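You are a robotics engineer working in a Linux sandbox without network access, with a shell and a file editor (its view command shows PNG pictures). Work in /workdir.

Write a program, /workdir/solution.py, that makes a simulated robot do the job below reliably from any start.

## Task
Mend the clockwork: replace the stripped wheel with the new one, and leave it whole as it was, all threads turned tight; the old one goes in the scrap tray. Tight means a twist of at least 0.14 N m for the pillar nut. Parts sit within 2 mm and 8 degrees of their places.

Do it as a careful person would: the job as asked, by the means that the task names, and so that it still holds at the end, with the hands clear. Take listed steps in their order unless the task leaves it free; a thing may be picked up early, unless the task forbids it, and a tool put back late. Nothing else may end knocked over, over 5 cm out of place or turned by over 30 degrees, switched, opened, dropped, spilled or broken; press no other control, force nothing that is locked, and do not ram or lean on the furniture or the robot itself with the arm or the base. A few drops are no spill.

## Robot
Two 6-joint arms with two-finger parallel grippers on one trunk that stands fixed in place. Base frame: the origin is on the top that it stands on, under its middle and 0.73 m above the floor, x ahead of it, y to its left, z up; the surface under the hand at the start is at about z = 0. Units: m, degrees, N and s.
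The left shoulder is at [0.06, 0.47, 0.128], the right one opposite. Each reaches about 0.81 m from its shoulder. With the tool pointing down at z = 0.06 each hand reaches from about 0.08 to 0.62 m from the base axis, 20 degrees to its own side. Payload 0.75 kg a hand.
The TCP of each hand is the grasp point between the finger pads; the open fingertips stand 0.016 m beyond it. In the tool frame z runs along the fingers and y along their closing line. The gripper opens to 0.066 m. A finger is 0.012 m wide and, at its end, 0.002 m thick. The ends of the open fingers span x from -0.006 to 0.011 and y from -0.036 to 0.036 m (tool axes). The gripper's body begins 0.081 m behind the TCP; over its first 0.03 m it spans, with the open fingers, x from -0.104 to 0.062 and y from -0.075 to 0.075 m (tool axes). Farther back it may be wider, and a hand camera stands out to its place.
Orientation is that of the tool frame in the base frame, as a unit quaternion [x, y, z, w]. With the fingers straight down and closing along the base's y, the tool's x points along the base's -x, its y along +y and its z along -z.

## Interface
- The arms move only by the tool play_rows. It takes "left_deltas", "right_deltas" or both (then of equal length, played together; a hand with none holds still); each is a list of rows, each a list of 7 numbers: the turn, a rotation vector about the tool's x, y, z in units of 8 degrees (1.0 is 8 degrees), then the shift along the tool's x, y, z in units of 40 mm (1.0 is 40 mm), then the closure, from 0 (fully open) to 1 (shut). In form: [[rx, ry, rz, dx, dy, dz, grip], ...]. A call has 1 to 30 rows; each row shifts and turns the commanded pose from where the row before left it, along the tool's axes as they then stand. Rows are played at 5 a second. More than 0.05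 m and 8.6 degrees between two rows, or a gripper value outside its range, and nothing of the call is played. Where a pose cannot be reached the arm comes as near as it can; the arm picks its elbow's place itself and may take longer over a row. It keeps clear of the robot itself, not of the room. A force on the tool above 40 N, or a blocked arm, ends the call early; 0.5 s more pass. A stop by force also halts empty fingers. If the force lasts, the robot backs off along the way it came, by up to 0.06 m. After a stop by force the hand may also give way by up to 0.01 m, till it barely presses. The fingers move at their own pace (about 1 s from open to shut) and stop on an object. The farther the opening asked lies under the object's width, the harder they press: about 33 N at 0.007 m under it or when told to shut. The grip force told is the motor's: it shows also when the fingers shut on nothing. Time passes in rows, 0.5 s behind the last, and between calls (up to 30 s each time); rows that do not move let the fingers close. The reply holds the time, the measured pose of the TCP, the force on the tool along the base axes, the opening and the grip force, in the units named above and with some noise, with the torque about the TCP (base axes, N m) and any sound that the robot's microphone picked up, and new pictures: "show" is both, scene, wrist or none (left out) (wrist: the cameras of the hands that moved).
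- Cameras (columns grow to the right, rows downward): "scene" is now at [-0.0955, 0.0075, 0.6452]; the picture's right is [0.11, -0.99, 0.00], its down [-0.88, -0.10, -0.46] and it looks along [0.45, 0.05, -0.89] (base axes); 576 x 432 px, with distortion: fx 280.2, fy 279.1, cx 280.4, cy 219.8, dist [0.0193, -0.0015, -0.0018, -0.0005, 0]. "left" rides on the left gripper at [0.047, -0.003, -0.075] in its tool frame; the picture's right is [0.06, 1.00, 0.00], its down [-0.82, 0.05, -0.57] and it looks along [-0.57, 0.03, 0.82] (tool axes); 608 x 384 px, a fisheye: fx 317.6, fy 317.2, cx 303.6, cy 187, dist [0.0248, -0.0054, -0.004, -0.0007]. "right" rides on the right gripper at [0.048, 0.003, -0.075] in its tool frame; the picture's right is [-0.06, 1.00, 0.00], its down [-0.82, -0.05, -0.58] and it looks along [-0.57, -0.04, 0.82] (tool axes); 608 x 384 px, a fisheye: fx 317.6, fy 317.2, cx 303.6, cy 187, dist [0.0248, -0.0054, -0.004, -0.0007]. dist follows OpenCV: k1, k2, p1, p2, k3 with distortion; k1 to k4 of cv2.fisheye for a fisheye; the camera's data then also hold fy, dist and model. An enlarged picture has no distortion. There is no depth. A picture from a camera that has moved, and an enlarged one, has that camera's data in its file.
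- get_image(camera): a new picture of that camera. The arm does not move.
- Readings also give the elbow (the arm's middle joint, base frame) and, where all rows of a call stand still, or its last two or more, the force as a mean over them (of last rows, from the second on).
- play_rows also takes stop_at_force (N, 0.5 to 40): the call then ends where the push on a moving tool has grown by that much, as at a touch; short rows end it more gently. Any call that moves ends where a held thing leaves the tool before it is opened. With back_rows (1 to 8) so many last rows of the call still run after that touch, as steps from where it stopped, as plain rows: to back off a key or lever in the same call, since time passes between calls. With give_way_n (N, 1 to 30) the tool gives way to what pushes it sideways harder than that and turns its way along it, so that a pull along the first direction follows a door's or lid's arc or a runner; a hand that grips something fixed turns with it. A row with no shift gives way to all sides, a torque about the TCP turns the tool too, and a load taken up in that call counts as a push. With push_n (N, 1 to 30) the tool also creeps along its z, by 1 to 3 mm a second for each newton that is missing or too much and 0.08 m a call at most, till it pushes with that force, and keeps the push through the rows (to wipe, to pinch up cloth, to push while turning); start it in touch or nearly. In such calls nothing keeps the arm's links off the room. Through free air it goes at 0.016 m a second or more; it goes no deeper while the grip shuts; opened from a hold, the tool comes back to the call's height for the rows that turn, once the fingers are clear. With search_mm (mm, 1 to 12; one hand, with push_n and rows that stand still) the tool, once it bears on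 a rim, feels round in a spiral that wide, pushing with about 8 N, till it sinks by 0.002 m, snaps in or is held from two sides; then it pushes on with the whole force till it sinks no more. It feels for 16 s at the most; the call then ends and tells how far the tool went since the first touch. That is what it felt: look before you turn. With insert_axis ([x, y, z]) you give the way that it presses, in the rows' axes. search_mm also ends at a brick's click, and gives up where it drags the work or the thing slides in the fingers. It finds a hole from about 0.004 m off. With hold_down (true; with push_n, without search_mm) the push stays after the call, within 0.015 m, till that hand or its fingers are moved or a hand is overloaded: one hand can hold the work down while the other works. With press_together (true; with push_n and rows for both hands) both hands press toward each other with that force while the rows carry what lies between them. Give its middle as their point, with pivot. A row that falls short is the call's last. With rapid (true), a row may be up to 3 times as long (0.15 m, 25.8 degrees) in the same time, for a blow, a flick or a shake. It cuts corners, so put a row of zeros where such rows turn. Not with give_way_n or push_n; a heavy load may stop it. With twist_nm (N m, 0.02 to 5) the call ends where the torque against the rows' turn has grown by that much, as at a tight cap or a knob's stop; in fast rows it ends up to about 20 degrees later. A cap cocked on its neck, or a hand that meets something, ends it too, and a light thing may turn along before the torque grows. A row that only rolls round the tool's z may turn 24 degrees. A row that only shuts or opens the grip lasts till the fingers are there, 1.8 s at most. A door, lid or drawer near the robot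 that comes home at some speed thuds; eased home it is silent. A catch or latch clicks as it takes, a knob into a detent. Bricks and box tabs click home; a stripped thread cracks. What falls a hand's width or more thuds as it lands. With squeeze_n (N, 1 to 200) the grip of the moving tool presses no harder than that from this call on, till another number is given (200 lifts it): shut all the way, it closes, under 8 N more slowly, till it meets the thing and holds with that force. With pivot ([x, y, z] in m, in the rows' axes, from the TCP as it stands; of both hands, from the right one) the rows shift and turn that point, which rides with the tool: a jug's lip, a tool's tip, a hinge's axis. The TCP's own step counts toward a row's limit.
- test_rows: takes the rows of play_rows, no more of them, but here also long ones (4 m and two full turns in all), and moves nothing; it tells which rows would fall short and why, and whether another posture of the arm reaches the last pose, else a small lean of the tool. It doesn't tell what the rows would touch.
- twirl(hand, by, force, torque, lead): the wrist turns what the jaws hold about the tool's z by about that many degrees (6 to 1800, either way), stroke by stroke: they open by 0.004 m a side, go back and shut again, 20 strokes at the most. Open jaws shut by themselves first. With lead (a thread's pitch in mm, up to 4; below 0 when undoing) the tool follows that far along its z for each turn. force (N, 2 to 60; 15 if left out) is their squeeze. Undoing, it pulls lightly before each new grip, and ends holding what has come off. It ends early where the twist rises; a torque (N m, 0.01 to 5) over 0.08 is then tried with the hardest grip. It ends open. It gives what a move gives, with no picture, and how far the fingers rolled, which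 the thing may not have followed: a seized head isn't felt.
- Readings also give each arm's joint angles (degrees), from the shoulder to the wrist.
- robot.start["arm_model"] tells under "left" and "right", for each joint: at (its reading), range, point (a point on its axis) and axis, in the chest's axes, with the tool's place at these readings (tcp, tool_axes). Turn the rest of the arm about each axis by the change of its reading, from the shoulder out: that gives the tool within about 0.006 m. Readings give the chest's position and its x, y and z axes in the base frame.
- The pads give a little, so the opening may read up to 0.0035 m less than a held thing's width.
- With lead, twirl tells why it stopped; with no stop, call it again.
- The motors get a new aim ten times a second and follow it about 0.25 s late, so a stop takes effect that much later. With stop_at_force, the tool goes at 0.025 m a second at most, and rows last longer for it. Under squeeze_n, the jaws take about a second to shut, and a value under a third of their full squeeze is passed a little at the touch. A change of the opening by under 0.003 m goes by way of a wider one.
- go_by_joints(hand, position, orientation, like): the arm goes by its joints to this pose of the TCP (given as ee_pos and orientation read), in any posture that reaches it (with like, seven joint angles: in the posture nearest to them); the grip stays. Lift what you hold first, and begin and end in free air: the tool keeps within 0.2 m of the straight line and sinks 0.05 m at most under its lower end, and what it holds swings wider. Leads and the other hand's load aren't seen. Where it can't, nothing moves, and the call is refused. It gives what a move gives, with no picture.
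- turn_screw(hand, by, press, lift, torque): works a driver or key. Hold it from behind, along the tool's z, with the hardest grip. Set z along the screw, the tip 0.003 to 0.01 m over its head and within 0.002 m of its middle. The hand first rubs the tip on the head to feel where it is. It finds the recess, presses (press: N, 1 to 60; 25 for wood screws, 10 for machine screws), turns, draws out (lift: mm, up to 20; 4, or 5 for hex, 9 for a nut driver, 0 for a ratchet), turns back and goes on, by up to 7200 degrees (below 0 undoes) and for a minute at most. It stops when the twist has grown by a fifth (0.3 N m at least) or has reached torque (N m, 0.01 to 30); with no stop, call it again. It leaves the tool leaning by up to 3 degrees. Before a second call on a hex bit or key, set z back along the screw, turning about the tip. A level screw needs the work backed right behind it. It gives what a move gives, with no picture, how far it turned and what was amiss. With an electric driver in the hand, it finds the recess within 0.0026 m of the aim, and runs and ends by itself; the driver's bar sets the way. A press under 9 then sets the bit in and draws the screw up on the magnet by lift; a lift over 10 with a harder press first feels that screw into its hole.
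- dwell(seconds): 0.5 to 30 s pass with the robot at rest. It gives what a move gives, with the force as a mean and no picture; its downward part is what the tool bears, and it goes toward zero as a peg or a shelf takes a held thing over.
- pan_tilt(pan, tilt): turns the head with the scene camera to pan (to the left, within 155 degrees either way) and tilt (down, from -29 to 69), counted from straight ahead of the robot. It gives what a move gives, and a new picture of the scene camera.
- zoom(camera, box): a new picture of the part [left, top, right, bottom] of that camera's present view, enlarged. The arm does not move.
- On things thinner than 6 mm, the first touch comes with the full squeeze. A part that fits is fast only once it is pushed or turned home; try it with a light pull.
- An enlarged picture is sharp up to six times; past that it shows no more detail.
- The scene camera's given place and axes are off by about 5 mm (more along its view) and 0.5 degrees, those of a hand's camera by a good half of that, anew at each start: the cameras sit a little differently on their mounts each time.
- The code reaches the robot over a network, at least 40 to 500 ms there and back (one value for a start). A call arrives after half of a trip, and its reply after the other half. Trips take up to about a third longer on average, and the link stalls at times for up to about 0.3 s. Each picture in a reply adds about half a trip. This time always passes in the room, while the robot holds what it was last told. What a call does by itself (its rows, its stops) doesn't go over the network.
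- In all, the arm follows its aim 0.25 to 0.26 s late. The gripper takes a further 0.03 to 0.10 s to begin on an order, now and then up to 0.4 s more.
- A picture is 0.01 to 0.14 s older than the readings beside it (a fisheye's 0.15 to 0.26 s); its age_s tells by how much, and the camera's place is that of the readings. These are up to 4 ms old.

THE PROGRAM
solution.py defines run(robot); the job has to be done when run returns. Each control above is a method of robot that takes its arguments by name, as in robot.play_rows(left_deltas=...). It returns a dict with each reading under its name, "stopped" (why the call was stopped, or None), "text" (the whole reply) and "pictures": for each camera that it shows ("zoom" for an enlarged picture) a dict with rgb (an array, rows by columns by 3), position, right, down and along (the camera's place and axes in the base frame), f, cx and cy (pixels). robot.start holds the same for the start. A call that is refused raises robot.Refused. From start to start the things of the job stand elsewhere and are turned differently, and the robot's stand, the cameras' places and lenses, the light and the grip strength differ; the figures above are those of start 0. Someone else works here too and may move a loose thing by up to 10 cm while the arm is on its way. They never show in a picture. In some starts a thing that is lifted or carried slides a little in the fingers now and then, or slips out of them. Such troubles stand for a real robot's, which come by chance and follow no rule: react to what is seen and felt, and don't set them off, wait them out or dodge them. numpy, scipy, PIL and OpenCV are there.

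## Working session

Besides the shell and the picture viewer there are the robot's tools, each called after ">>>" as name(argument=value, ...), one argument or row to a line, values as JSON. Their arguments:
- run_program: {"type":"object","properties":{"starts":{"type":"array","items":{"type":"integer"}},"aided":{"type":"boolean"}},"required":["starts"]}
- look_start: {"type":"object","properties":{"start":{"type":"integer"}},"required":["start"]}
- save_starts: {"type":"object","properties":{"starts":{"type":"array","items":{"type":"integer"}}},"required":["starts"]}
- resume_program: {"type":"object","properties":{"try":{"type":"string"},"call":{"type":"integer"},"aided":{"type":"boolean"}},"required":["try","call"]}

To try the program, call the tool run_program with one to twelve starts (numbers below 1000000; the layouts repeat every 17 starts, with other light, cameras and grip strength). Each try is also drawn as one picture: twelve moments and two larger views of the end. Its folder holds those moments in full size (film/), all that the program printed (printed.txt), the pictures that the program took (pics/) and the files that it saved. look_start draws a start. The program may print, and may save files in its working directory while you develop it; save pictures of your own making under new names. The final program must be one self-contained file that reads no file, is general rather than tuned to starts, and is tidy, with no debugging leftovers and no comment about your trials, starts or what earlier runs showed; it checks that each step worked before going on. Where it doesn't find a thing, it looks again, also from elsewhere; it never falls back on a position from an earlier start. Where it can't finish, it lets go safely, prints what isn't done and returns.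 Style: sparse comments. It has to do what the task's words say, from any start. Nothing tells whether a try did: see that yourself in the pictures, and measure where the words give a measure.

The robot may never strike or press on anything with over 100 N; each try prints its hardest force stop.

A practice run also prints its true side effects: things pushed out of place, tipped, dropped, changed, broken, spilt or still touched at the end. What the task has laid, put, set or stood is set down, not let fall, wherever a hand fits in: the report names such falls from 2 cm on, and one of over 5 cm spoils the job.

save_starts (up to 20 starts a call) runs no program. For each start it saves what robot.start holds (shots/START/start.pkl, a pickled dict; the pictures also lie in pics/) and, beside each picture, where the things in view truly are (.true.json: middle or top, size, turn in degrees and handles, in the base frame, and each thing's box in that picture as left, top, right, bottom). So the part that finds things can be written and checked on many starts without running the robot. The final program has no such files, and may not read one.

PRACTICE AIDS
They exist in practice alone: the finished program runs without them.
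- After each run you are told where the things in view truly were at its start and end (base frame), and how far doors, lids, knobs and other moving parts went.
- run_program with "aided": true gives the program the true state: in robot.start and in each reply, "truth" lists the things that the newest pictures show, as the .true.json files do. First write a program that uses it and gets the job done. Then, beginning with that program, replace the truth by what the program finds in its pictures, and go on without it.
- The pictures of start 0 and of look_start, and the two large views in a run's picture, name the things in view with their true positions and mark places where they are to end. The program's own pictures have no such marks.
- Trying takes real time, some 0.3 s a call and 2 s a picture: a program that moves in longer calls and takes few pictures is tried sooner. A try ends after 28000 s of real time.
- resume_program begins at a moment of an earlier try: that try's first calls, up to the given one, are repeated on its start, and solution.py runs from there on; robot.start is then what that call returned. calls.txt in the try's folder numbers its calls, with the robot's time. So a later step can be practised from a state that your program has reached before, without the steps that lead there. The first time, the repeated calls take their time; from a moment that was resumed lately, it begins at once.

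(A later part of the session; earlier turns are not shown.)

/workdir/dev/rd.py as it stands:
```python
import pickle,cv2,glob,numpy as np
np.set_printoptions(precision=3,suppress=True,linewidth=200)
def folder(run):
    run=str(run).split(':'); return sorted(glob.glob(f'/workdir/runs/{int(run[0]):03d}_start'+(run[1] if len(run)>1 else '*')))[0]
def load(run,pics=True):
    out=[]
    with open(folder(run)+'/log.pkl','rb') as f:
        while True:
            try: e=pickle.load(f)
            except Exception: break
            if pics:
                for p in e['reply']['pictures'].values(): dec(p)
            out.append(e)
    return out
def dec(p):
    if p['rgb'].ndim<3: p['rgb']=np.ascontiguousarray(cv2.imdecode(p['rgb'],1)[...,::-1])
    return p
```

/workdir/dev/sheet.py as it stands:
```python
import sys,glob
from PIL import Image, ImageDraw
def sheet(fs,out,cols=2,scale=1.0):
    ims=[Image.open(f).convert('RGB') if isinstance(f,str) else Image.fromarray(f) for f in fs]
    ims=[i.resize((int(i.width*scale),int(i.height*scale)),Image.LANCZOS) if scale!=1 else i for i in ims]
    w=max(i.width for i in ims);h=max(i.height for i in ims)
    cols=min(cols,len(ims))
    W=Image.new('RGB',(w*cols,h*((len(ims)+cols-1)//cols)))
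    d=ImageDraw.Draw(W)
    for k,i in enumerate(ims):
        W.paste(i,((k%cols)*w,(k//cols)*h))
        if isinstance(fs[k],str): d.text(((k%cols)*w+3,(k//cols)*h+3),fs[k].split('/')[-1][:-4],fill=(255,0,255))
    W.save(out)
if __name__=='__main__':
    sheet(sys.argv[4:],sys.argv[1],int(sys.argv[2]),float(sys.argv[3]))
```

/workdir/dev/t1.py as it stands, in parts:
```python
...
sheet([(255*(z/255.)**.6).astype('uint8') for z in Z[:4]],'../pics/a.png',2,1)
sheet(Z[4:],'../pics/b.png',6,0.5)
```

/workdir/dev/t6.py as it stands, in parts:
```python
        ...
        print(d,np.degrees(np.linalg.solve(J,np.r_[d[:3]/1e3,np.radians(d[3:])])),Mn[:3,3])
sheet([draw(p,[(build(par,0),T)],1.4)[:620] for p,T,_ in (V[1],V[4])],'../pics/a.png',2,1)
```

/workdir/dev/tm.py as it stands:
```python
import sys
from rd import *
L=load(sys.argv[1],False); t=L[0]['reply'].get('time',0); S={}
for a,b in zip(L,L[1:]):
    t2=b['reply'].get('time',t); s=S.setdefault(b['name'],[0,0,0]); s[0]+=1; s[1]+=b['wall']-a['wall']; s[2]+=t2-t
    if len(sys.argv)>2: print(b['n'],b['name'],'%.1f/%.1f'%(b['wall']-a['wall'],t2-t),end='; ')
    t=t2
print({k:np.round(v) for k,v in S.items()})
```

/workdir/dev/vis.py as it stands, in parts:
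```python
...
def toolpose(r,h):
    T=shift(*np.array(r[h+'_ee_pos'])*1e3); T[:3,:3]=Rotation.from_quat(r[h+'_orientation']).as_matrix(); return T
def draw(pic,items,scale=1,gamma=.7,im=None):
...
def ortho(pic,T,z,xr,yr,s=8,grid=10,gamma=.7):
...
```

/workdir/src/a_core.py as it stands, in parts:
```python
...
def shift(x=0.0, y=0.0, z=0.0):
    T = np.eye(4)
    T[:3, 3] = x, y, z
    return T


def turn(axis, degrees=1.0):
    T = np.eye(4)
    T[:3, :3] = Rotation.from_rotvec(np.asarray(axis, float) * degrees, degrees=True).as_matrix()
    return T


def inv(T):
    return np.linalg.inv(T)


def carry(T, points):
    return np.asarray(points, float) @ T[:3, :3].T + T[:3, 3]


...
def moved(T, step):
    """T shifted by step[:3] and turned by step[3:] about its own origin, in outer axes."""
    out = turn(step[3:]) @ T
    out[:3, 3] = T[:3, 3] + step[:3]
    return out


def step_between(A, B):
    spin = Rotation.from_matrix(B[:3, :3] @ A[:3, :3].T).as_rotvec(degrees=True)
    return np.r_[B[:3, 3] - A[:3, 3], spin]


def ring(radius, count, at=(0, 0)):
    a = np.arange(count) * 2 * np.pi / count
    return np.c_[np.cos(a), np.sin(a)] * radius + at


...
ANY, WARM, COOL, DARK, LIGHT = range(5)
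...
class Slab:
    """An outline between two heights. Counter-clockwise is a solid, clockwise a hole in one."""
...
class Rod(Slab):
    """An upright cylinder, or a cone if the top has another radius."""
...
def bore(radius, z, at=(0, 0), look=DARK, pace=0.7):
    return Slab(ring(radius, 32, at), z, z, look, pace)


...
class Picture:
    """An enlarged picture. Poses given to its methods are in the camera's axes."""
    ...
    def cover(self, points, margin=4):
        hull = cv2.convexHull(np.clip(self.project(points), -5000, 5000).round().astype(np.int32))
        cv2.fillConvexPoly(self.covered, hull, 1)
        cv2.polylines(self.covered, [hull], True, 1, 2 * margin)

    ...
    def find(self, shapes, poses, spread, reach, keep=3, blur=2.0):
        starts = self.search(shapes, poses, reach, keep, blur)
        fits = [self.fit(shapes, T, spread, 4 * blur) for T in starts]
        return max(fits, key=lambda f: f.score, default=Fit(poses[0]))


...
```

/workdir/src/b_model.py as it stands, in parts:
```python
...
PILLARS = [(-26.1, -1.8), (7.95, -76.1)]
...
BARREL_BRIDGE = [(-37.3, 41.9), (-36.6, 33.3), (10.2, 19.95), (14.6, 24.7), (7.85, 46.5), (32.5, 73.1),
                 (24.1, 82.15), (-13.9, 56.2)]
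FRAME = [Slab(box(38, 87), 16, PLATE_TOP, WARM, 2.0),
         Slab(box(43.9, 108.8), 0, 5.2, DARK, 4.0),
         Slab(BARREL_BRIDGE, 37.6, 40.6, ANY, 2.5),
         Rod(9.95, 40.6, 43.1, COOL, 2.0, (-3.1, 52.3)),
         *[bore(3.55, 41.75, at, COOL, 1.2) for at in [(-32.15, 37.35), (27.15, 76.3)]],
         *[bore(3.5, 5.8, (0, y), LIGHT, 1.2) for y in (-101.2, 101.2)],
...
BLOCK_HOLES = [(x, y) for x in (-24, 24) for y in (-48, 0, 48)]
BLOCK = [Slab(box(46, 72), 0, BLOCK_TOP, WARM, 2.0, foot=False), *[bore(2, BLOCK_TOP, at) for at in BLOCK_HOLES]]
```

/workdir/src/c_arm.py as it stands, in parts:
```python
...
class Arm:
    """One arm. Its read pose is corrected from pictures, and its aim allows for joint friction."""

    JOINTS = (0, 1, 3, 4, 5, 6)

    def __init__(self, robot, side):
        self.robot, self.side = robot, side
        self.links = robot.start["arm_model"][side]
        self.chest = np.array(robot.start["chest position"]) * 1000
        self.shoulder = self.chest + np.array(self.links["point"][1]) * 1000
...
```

```bash
cd /workdir; grep -v settle runs/013*/trace.txt | cut -c1-150; grep -c settle runs/013*/trace.txt; cd dev; python3 tm.py 13
```

```text
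[2] True [ 47.77   1.37 -76.69] True [ 49.94  -2.52 -78.79]
[5]    glide [ 0.02 -0.75 -0.25 -0.14  0.15 -0.4 ] [ 1. -1.  1. -1. -1. -1.]
[6]    glide [ 0.12 -0.33 -0.18 -0.01  0.25 -0.52] [ 1.  1.  1.  1. -1. -1.]
[7] fix 0.74 [-0.64  5.63  2.13  0.94 -2.42  1.64]
[8]    glide [-0.31 -1.91  0.41  0.41 -0.15 -0.4 ] [-1. -1.  1.  1. -1. -1.]
[9] fix 0.71 [-0.21 -0.11 -0.37  0.27  0.08 -0.05]
[11]    glide [ 0.21 -0.47 -0.67  0.   -0.06  0.29] [-1. -1.  1.  1. -1.  1.]
[15] turned [-0.74 -0.59  0.82  0.43  0.12  0.61] 18.80 [2.5, 4.6, 1.4] [-0.05, 0.02, -0.16] 27.10
[15]    TRUE pillar nut [145. -37.  63.] [58. 67.] -90.00 0
[15]    TRUE pillar nut [ 179. -111.   64.] [59. 68.] -118.00 0
[21] turned [-0.87 -1.   -0.69  0.37  0.23  0.77] 17.70 [1.1, 4.1, 3.5] [-0.17, 0.01, -0.13] 39.10
[21]    TRUE pillar nut [145. -37.  63.] [58. 67.] -90.00 0
[21]    TRUE pillar nut [ 179. -111.   64.] [60. 69.] 168.00 0
[28] turned [-0.27  0.08 -0.58  0.27  0.17  0.62] 18.40 [1.4, 2.6, 2.8] [0.08, -0.09, -0.13] 51.90
[28]    TRUE pillar nut [145. -37.  63.] [58. 67.] -90.00 0
[28]    TRUE pillar nut [ 179. -111.   65.] [61. 70.] 136.00 0
[33] turned [-0.16  0.28 -0.17  0.59  0.09  0.62] 18.60 [1.2, 3.5, 1.6] [0.07, -0.16, -0.1] 62.30
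[33]    TRUE pillar nut [145. -37.  63.] [58. 67.] -89.00 0
[33]    TRUE pillar nut [ 179. -111.   66.] [61. 70.] 109.00 0
[39] turned [-0.36  0.02 -0.17  0.33  0.07  0.78] 17.70 [1.2, 2.6, -0.3] [0.14, -0.07, -0.14] 73.70
[39]    TRUE pillar nut [145. -37.  63.] [58. 67.] -89.00 0
[39]    TRUE pillar nut [ 179. -111.   66.] [62. 71.] 79.00 0
[44] turned [ 0.07  0.27 -0.44  0.45 -0.12  0.63] 18.60 [1.2, 1.8, 2.1] [0.05, -0.14, -0.13] 84.20
[44]    TRUE pillar nut [145. -37.  63.] [58. 67.] -89.00 0
[44]    TRUE pillar nut [ 179. -111.   67.] [63. 72.] 49.00 0
[49] turned [ 0.27  0.65  0.07  0.69 -0.11  1.  ] 18.40 [2.2, 3.9, -0.1] [-0.05, 0.12, -0.14] 94.90
[49]    TRUE pillar nut [145. -37.  63.] [58. 67.] -89.00 0
[49]    TRUE pillar nut [ 179. -110.   68.] [63. 73.] 21.00 1
[54] turned [ -2.73  -6.53  -3.87  -0.54  -0.64 148.49] 17.70 [-0.2, -0.2, 0.8] [-0.09, 0.03, -0.09] 105.60
[54]    TRUE pillar nut [145. -37.  63.] [58. 67.] -89.00 0
[54]    TRUE pillar nut [ 180. -111.   72.] [67. 77.] -158.00 1
[55]    TRUE pillar nut [145. -37.  63.] [58. 67.] -89.00 0
[55]    TRUE pillar nut [ 179. -112.   91.] [86. 96.] -158.00 1
[57]    glide [-0.01 -0.19 -0.01 -0.05 -0.34  0.05] [ 1.  1.  1.  1. -1. -1.]
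[60]    sink 6 0.00 [-0.3, 0.3, 2.1]
[61]    sunk 10.00 3.83 [-0.6, -1.6, 10.8]
[61] [ 290.19 -176.04   18.18]
[61]    TRUE pillar nut [145. -37.  63.] [58. 67.] -89.00 0
[61]    TRUE pillar nut [ 289. -180.    5.] [0. 9.] -157.00 1
[66]    glide [-0.17 -1.21 -1.1   0.09  0.23  0.58] [-1. -1. -1. -1.  1.  1.]
[66]    TRUE pillar nut [145. -37.  63.] [58. 67.] -89.00 0
[66]    TRUE pillar nut [ 289. -180.    5.] [0. 9.] -157.00 0
[66] CHECKPOINT x
[67]    glide [ 0.14 -0.44 -0.67  0.15 -0.15  0.13] [ 1.  1. -1.  1.  1.  1.]
[68] fix 0.63 [ 0.5   0.23  0.56 -0.11 -0.29 -0.3 ]
[70]    glide [-0.24 -0.56 -0.84  0.16 -0.01  0.52] [-1. -1.  1.  1. -1.  1.]
[76] turned [-0.64 -0.88 -0.49  0.41  0.03  0.9 ] 18.80 [1.5, 6.0, 4.3] [-0.24, -0.11, -0.09] 142.00
[76]    TRUE pillar nut [145. -37.  64.] [59. 68.] -119.00 0
[76]    TRUE pillar nut [ 289. -180.    5.] [0. 9.] -157.00 0
[85] turned [-0.14 -0.08 -0.1   0.4   0.03  1.06] 17.70 [2.1, 6.0, 2.0] [-0.19, 0.1, -0.12] 157.80
[85]    TRUE pillar nut [145. -37.  64.] [60. 69.] -141.00 0
[85]    TRUE pillar nut [ 289. -180.    5.] [0. 9.] -157.00 0
[90] turned [-0.03  0.25 -0.07  0.47 -0.06  0.96] 17.70 [0.9, 5.2, 2.3] [-0.05, 0.08, -0.13] 168.60
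[90]    TRUE pillar nut [145. -37.  65.] [61. 70.] 178.00 0
[90]    TRUE pillar nut [ 289. -180.    5.] [0. 9.] -157.00 0
[97] turned [-0.46 -0.61 -1.61  0.25  0.07  0.65] 18.80 [1.0, 4.0, 1.0] [0.07, -0.2, -0.1] 181.40
[97]    TRUE pillar nut [145. -37.  66.] [61. 70.] 149.00 0
[97]    TRUE pillar nut [ 289. -180.    5.] [0. 9.] -157.00 0
[102] turned [-0.33  0.19 -0.49  0.22 -0.08  0.8 ] 18.20 [0.5, 5.3, 1.4] [0.01, -0.08, -0.15] 192.50
[102]    TRUE pillar nut [145. -37.  67.] [62. 71.] 123.00 0
[102]    TRUE pillar nut [ 289. -180.    5.] [0. 9.] -157.00 0
[106] turned [-0.15 -0.09 -0.69  0.31 -0.02  0.81] 17.70 [0.2, 5.7, 2.7] [-0.21, 0.05, -0.13] 202.60
[106]    TRUE pillar nut [145. -37.  67.] [63. 72.] 87.00 0
[106]    TRUE pillar nut [ 289. -180.    5.] [0. 9.] -157.00 0
[111] turned [-0.03  0.1  -0.49  0.22 -0.08  0.65] 18.60 [2.0, 6.8, 1.6] [-0.09, 0.09, -0.14] 213.50
[111]    TRUE pillar nut [145. -36.  68.] [63. 72.] 58.00 1
[111]    TRUE pillar nut [ 289. -180.    5.] [0. 9.] -157.00 0
[116] turned [ -2.64  -5.    -4.14  -0.06  -0.3  155.86] 18.60 [-1.2, -6.6, 0.0] [-0.11, 0.08, -0.09] 224.30
[116]    TRUE pillar nut [146. -37.  73.] [68. 77.] -127.00 0
[116]    TRUE pillar nut [ 289. -180.    5.] [0. 9.] -157.00 0
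[117]    TRUE pillar nut [146. -38.  91.] [86. 96.] -127.00 0
[117]    TRUE pillar nut [ 289. -180.    5.] [0. 9.] -157.00 0
[119]    glide [-0.04 -0.16 -0.21 -0.02 -0.27 -0.06] [ 1.  1.  1.  1. -1. -1.]
[122]    sink 6 0.91 [0.9, 0.4, 3.5]
[123]    sunk 10.00 3.91 [-1.9, -3.0, 9.4]
[123] [ 290.43 -125.83   18.  ]
[123]    TRUE pillar nut [ 289. -128.    5.] [0. 9.] -126.00 0
[123]    TRUE pillar nut [ 289. -180.    5.] [0. 9.] -157.00 0
[128]    glide [-0.05 -1.66 -0.39 -0.09 -0.55  0.19] [-1. -1. -1. -1.  1.  1.]
[128]    TRUE pillar nut [ 289. -128.    5.] [0. 9.] -126.00 0
[128]    TRUE pillar nut [ 289. -180.    5.] [0. 9.] -157.00 0
[128] CHECKPOINT x
[129]    glide [ 0.48 -0.14 -0.92  0.   -0.33  0.56] [ 1.  1. -1.  1.  1.  1.]
[130] fix 0.70 [-0.42  0.26  0.15 -0.16 -0.06  0.09]
[133] fix 0.69 [-0.05  0.07 -0.21  0.13 -0.03  0.05]
[135] 24.10
[136]    TRUE train bridge [163. -75.  83.] [80. 85.] -90.00 1
[136]    TRUE bridge rest [103. 173.   7.] [ 0. 14.] -64.00 0
[136]    TRUE new wheel [  69. -167.   21.] [ 0. 41.] 124.00 0
[136]    TRUE fourth wheel [180. -56.  40.] [19. 61.] -90.00 0
[136]    TRUE escape wheel [171. -74.  40.] [19. 60.] -90.00 0
[136]    TRUE stripped wheel [171. -35.  40.] [19. 61.] -90.00 0
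[136]    TRUE blue anchor [173. -89.  40.] [19. 61.] -91.00 1
[138]    glide [ 0.03 -0.32 -0.28  0.09 -0.17 -0.28] [ 1.  1.  1.  1. -1. -1.]
[141]    sink 6 1.81 [0.4, -0.5, 4.6]
[142]    sink 9.19 2.66 [-2.8, -5.0, 7.9]
[143]    sunk 11.52 5.01 [1.2, 2.7, 13.4]
[143] [290.3  -16.4   17.46]
[143]    TRUE train bridge [278. -39.   4.] [2. 5.] -89.00 0
[147]    glide [ 0.54 -1.98 -0.66  0.16 -0.06  0.32] [ 1. -1. -1.  1.  1.  1.]
[148]    TRUE train bridge [279. -39.   2.] [0. 3.] -89.00 0
[150]    glide [ 0.3  -1.77 -1.05  0.2   0.16  0.31] [ 1. -1. -1.  1.  1.  1.]
[150] CHECKPOINT x
[151]    glide [ 0.54 -1.35 -0.49  0.16  0.06  0.51] [ 1. -1.  1.  1. -1.  1.]
[153]    glide [ 0.24 -1.27 -0.57  0.04  0.15  0.04] [ 1. -1.  1. -1.  1. -1.]
[155]    glide [ 0.17 -0.34 -0.52  0.02 -0.37  0.26] [-1. -1.  1.  1. -1.  1.]
[157]    glide [ 0.07 -0.31 -0.62  0.42 -0.2  -0.22] [ 1.  1. -1. -1.  1. -1.]
[159]    glide [ 0.68 -1.43 -0.05  0.28 -0.35  0.43] [ 1. -1.  1. -1. -1.  1.]
[161]    glide [ 0.66 -0.   -1.08 -0.36  0.06  0.7 ] [ 1.  1. -1. -1.  1.  1.]
[163]    glide [ 0.33  0.11 -1.4   0.02  0.26  0.36] [-1.  1. -1.  1.  1.  1.]
[165]    glide [-0.14 -0.17 -0.86  0.03 -0.17 -0.4 ] [ 1.  1. -1. -1.  1. -1.]
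[165] CHECKPOINT x
57
{'zoom': array([26., 38.,  0.]), 'go_by_joints': array([2., 1., 2.]), 'play_rows': array([137., 373., 299.])}
```

```bash
cd /workdir/dev && cat > show.py <<'EOF'
import sys
from vis import *
L=load(sys.argv[1],False); cols=int(sys.argv[2]); sc=float(sys.argv[3]); want=sys.argv[4:]
ims=[]
for e in L:
    tag=e['note'][0] if isinstance(e['note'],tuple) else e['note']
    if tag in want or str(e['n']) in want:
        for p in e['reply']['pictures'].values():
            im=(255*(dec(p)['rgb']/255)**.7).astype('uint8'); cv2.putText(im,'%d %s'%(e['n'],tag),(4,22),0,.8,(255,0,255),2); ims.append(im)
sheet(ims,'../pics/a.png',cols,sc)
EOF
python3 show.py 13 3 1 152 154 156 158 160 164
```

```text
(no output)
```

View /workdir/pics/a.png

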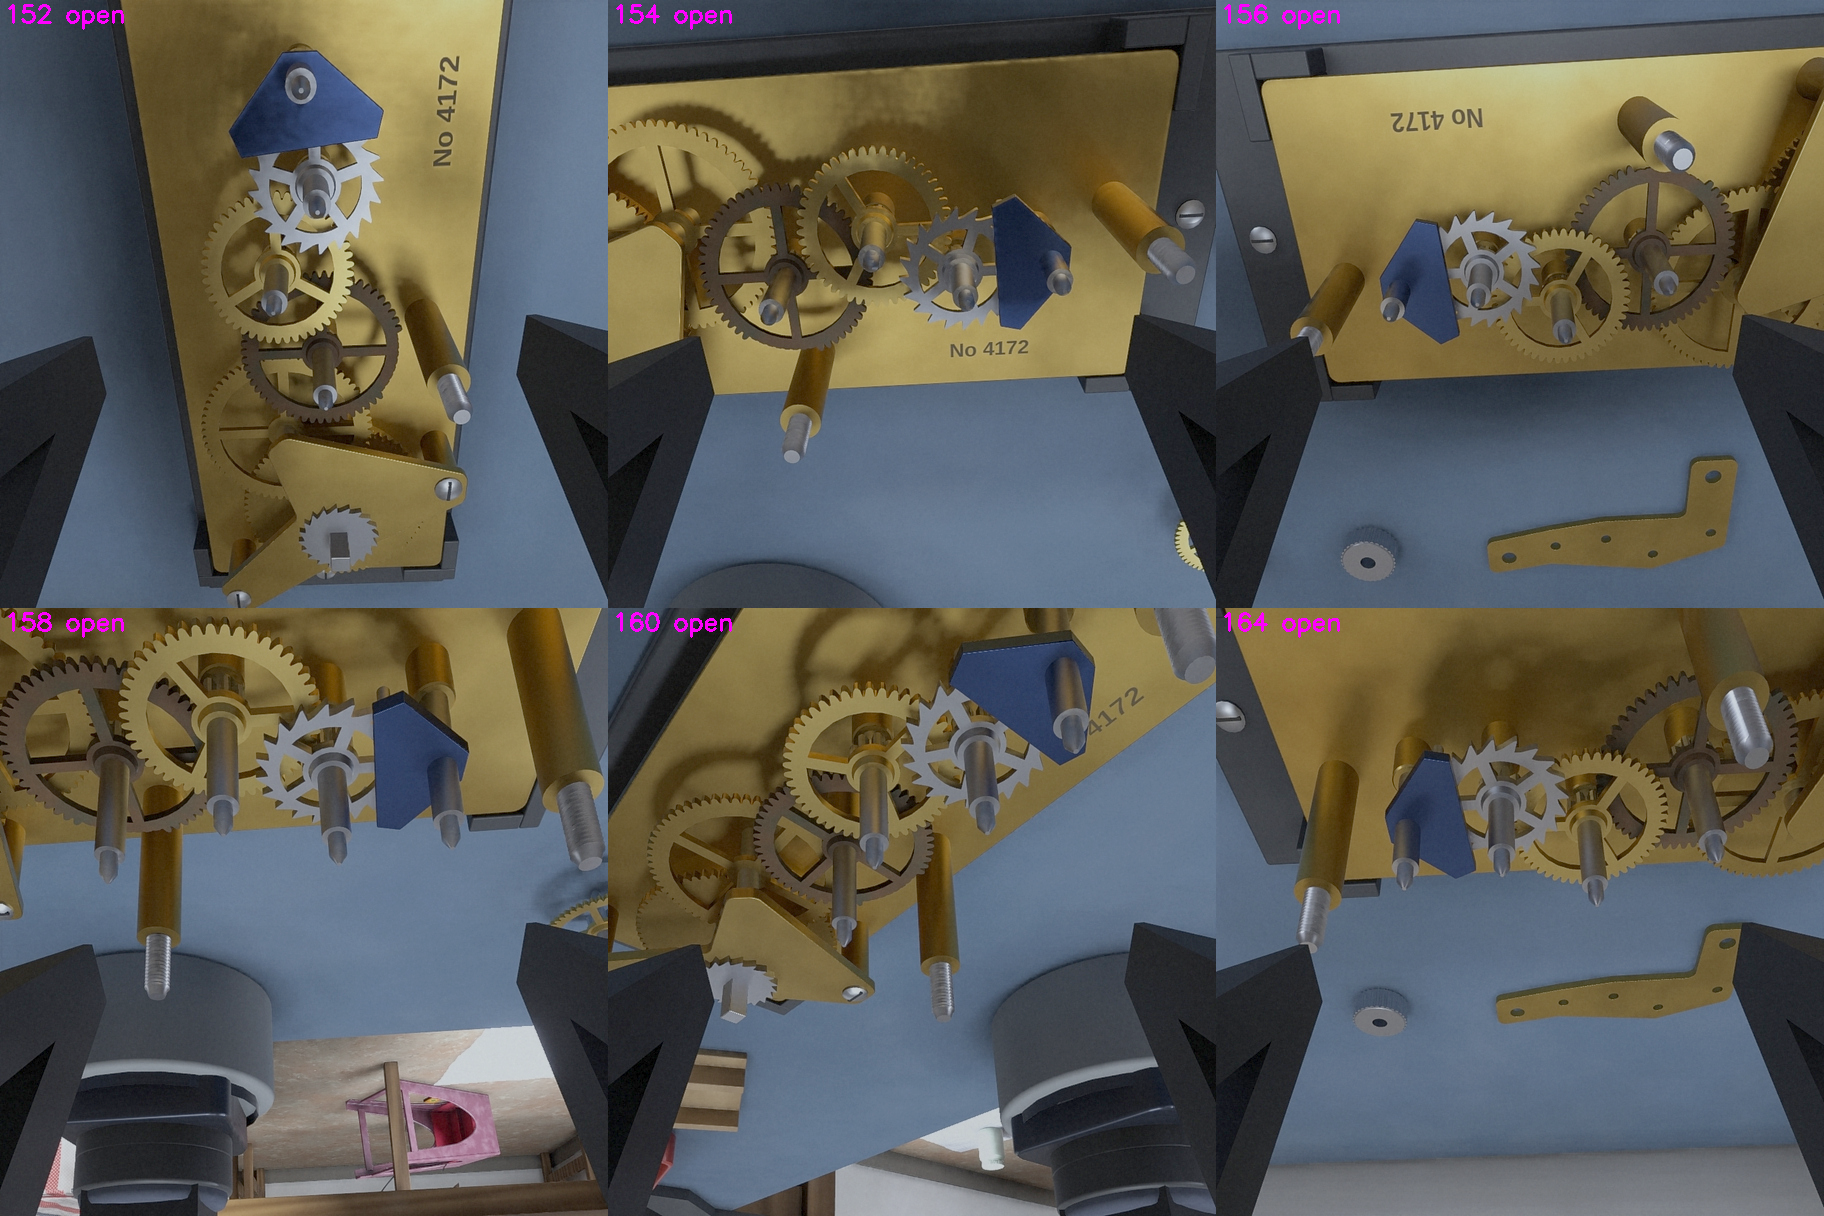

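```bash
cd /workdir/dev && python3 show.py 13 4 .7 56 58 63 65 137 139 146 148 149; cat > views.py <<'EOF'
from ba import *
exec(open('/workdir/src/b_model.py').read())
def getpic(e):
    tag,pose,mount,gap=e['note'][:4]
    pic=Picture(dec(e['reply']['pictures']['zoom']))
    finger = np.array([(9, 0, 16), (-1.3, 0, 16), (9, 1.5, 16), (-12.5, 0, -50), (19, 13, -25),(0, 40, -50), (19, 35, -40)]) + Y * gap / 2
    for side in (1, -1): pic.cover(carry(inv(mount), finger * (1, side, 1)))
    pic.camera=pose@mount; pic.mount=mount; pic.n=e['n']; pic.gap=gap; pic.truth=e['reply'].get('truth')
    return pic
def pics(run,*want):
    return [getpic(e) for e in load(run,False) if isinstance(e['note'],tuple) and (e['note'][0] in want or e['n'] in want)]
EOF
cat > t7.py <<'EOF'
from views import *
F=shift(171,-35,0)
P=pics(13,'open'); V=[]
for p in P:
    f=p.find(FRAME,[inv(p.camera)@F],(2,.4),16,2); print(f.score,step_between(p.camera,F@inv(f.pose))); V.append([p,f.pose,0])
pickle.dump(V,open('v7.pkl','wb'))
sheet([ortho(p,T,44,(-25,30),(-70,22),9) for p,T,_ in V[:2]],'../pics/b.png',2,1)
EOF
python3 t7.py; rm v5.pkl
```

```text
0.6989368307592997 [ 1.409  0.73   0.101 -0.251  0.488  0.073]
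0.6527599596031453 [ 1.414  0.511 -0.298 -0.201  0.47  -0.086]
0.7781185928128185 [ 0.373  0.932 -0.014 -0.405 -0.047  0.132]
0.5270904883917105 [-0.041  0.017 -0.586 -0.108  0.179  0.206]
0.631749348575235 [ 0.765  0.534 -1.071 -0.083  0.497  0.355]
0.6006237568365411 [ 0.654  0.437  0.136 -0.141  0.117  0.063]
0.5432828983426746 [-0.083  1.448 -0.145 -0.33  -0.174 -0.245]
```

View /workdir/pics/a.png

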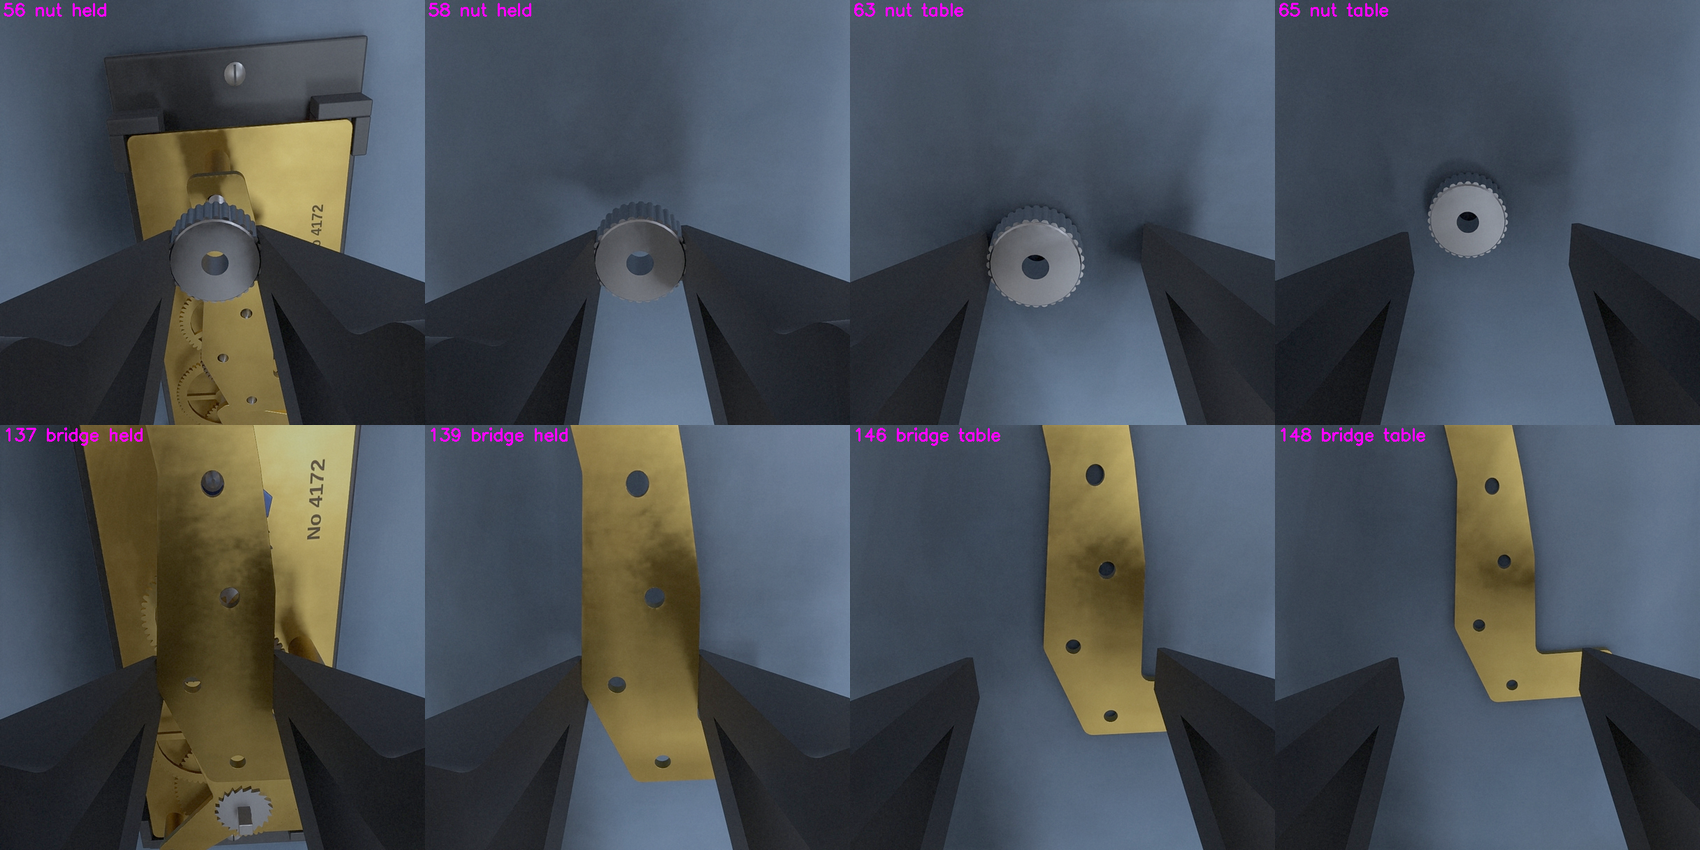

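View /workdir/pics/b.png

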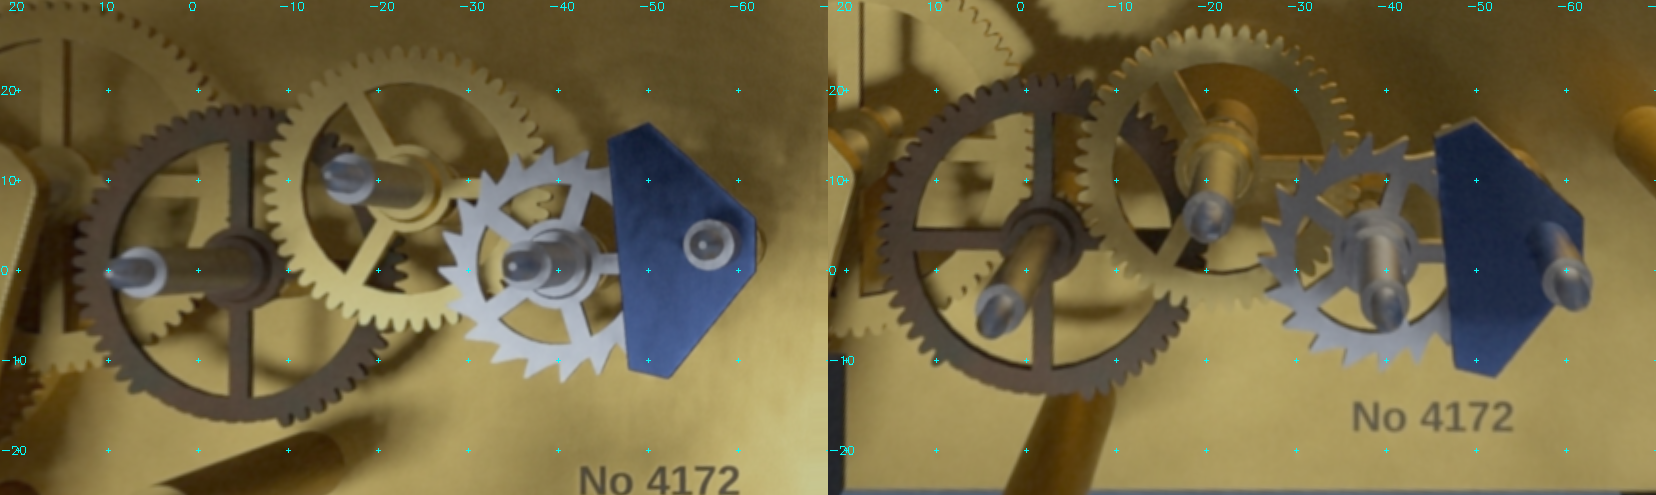

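```bash
cd /workdir/dev && cat > t8.py <<'EOF'
from views import *
V=pickle.load(open('v7.pkl','rb'))
par=dict(wz=[33.5,37.5,41.5],ri=[15,12,8.3],at=[(0,.25),(9.4,-20.85),(.7,-38.9),(2.95,-58)],top=[(0,.25),(9.4,-20.85),(.7,-38.9),(2.95,-58)],hub=[3.7,1.5],ar=2.5,sh=54.6,piv=[1.5,57.5,60.4,.3],az=44.5,
 an=[(14.3,-45.6),(-11,-47.8),(-12,-52.1),(.6,-61.9),(6,-61.7),(16.3,-50)],pil=PILLARS,pr=[4,55.2],st=[2.5,67,69.2,1.7],
 bb=BARREL_BRIDGE,bz=40.6,cw=[8,21,30.5,17])
def build(p,st):
    S=FRAME[:2]+[Slab(p['bb'],p['bz']-3,p['bz'],ANY,2.5)]+FRAME[3:]
    for k in range(3):
        z=p['wz'][k]; a=p['at'][k]
        S+=[Slab(ring(p['ri'][k],48,a)[::-1],z-1.5,z,ANY,1.5,hides=False,foot=False),Rod(p['hub'][0],z,z+p['hub'][1],ANY,1.2,a)]
    for a in p['top']:
        S+=[Rod(p['ar'],45,p['sh'],ANY,1,a),Rod(p['piv'][0],p['sh'],p['piv'][1],ANY,.7,a,rim=False),Rod(p['piv'][0],p['piv'][1],p['piv'][2],ANY,.5,a,top=p['piv'][3])]
    S+=[Slab(p['an'],p['az']-1.5,p['az'],COOL,1.2)]
    for a in p['pil']:
        S+=[Rod(p['pr'][0],19,p['pr'][1],ANY,1.5,a,foot=True),Rod(p['st'][0],p['pr'][1],p['st'][1],ANY,1,a,rim=False),Rod(p['st'][0],p['st'][1],p['st'][2],ANY,.6,a,top=p['st'][3])]
    return S
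par=ba(V,build,par,[k for k in par if k!='cw'],reaches=(8,6,4,2.5,1.6,1.6))
sheet([draw(p,[(build(par,0),T)],1.5)[:750] for p,T,_ in (V[1],V[4])],'../pics/a.png',2,1)
for p,T,_ in V: print(step_between(p.camera@inv(p.mount),shift(171,-35,0)@inv(T)@inv(p.mount)))
EOF
time python3 t8.py
```

```text
scores [0.71 0.63 0.73 0.68 0.64 0.63 0.64]
wz = [34.52, 37.44, 40.47]  sd 0.08
ri = [15.39, 12.37, 9.19]  sd 0.03
at = [[0.01, 0.16], [9.47, -20.94], [0.71, -39.02], [2.95, -58.0]]  sd 1.50
top = [[0.04, 0.18], [9.57, -21.0], [0.71, -39.04], [2.82, -57.67]]  sd 0.06
hub = [3.95, 1.99]  sd 0.06
ar = 2.54  sd 0.01
sh = 55.04  sd 0.07
piv = [1.53, 58.68, 60.53, 0.35]  sd 0.12
az = 43.72  sd 0.07
an = [[14.6, -45.29], [-11.13, -47.66], [-12.16, -52.2], [-0.12, -61.94], [5.78, -61.92], [16.54, -49.91]]  sd 0.18
pil = [[-26.15, -1.81], [8.0, -76.19]]  sd 0.06
pr = [4.53, 55.56]  sd 0.08
st = [2.52, 66.98, 69.18, 1.62]  sd 0.18
bb = [[-37.34, 42.21], [-36.86, 33.3], [9.94, 19.89], [14.72, 24.4], [7.94, 46.38], [32.83, 73.07], [24.65, 82.35], [-13.61, 56.15]]  sd 1.24
bz = 40.86  sd 0.10
[ 0.704  0.405 -0.131 -0.234  0.488  0.053]
[ 0.798  0.293 -0.032 -0.202  0.494 -0.069]
[ 0.745  0.352  0.049 -0.33   0.129  0.137]
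[ 0.567 -0.359 -0.473 -0.145  0.579  0.253]
[ 0.223  0.077 -0.582 -0.033  0.571  0.404]
[ 0.348  0.533 -0.006 -0.213  0.087 -0.047]
[ 0.518  0.688  0.194 -0.238  0.077 -0.105]
real	0m15.093s
user	0m15.786s
sys	0m0.147s
```

View /workdir/pics/a.png

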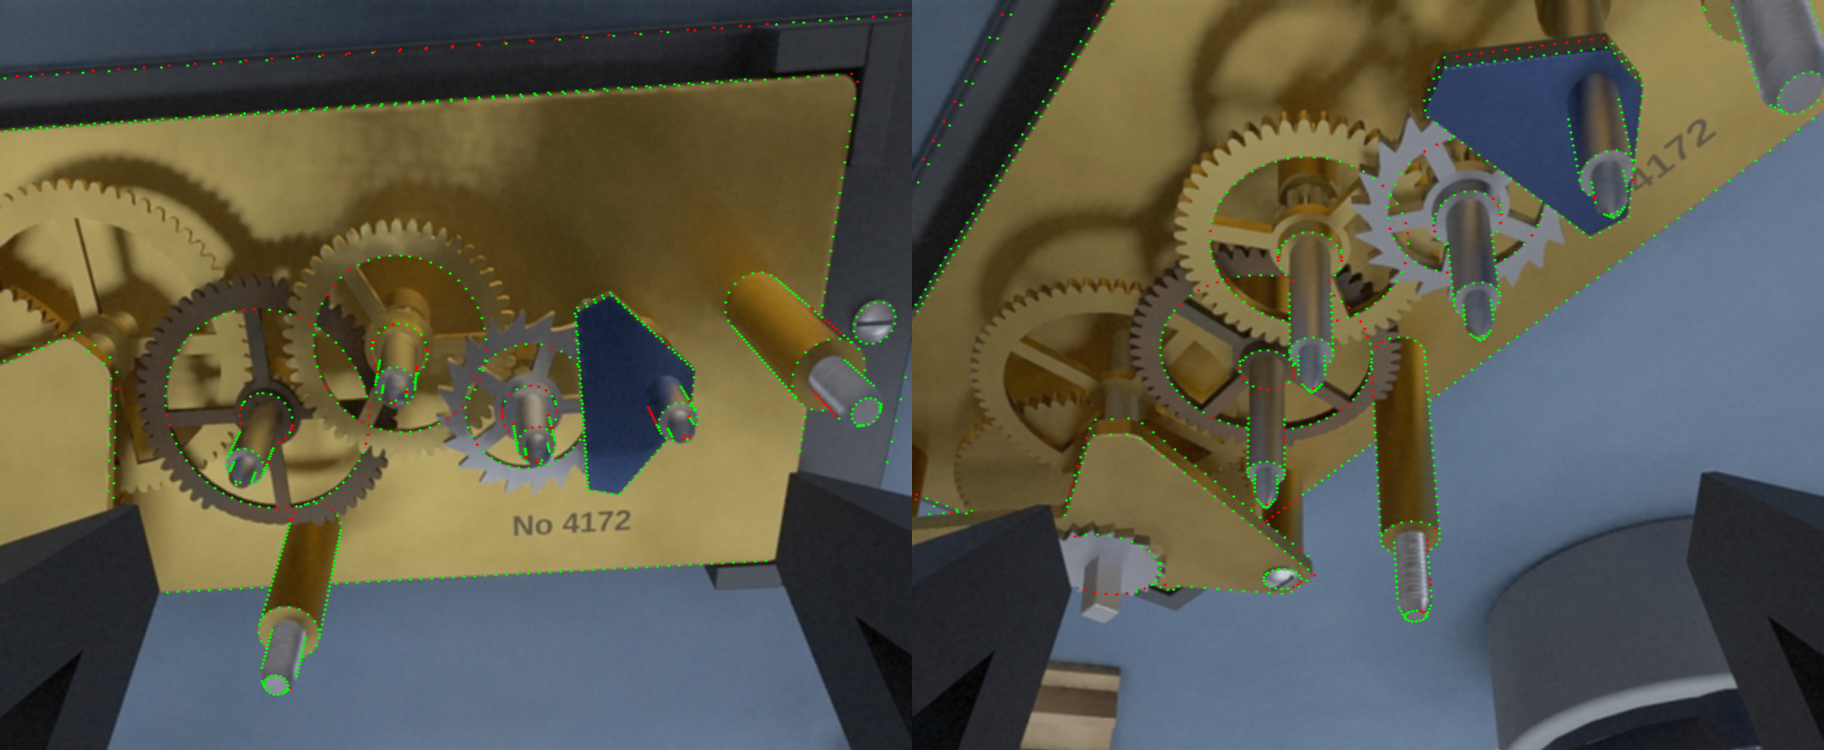

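```bash
cd /workdir/dev && cat > t9.py <<'EOF'
from views import *
L=load(5,False); V=[]
mount=pics(13,'open')[0].mount
B=shift(184,-324,0)@turn(Z,22)
for a,e in zip(L,L[1:]):
    if e['note']=='block':
        p=Picture(dec(e['reply']['pictures']['zoom'])); cam=moved(toolpose(a['reply'],'right'),np.array([-.6,5.6,2.1,.94,-2.4,1.6]))@mount
        f=p.find(BLOCK[:1],[inv(cam)@B],(5,1),50,3,3); print(f.score,step_between(B,cam@f.pose)); V.append([p,f.pose,0])
sheet([ortho(p,T,18,(-55,55),(-80,80),4) for p,T,_ in V[:2]],'../pics/b.png',2,1)
par=dict(h=BLOCK_HOLES,r=2.)
def build(p,st): return BLOCK[:1]+[bore(p['r'],18,a) for a in p['h']]
ba(V,build,par,['h','r'],reaches=(10,6,4,2.5,1.6))
EOF
python3 t9.py
```

```text
0.7535440119752776 [-3.982  6.051  1.685  0.897  0.174 -0.203]
0.8213729535169885 [-3.081  5.656  1.506  0.94  -0.132 -0.054]
0.706927170812492 [-2.767  4.043  2.098  0.927  0.049 -0.649]
scores [0.87 0.91 0.84]
h = [[-24.02, -48.01], [-24.04, -0.01], [-24.04, 47.99], [24.0, -48.03], [24.01, -0.01], [23.99, 48.0]]  sd 0.16
r = 2.03  sd 0.03
```

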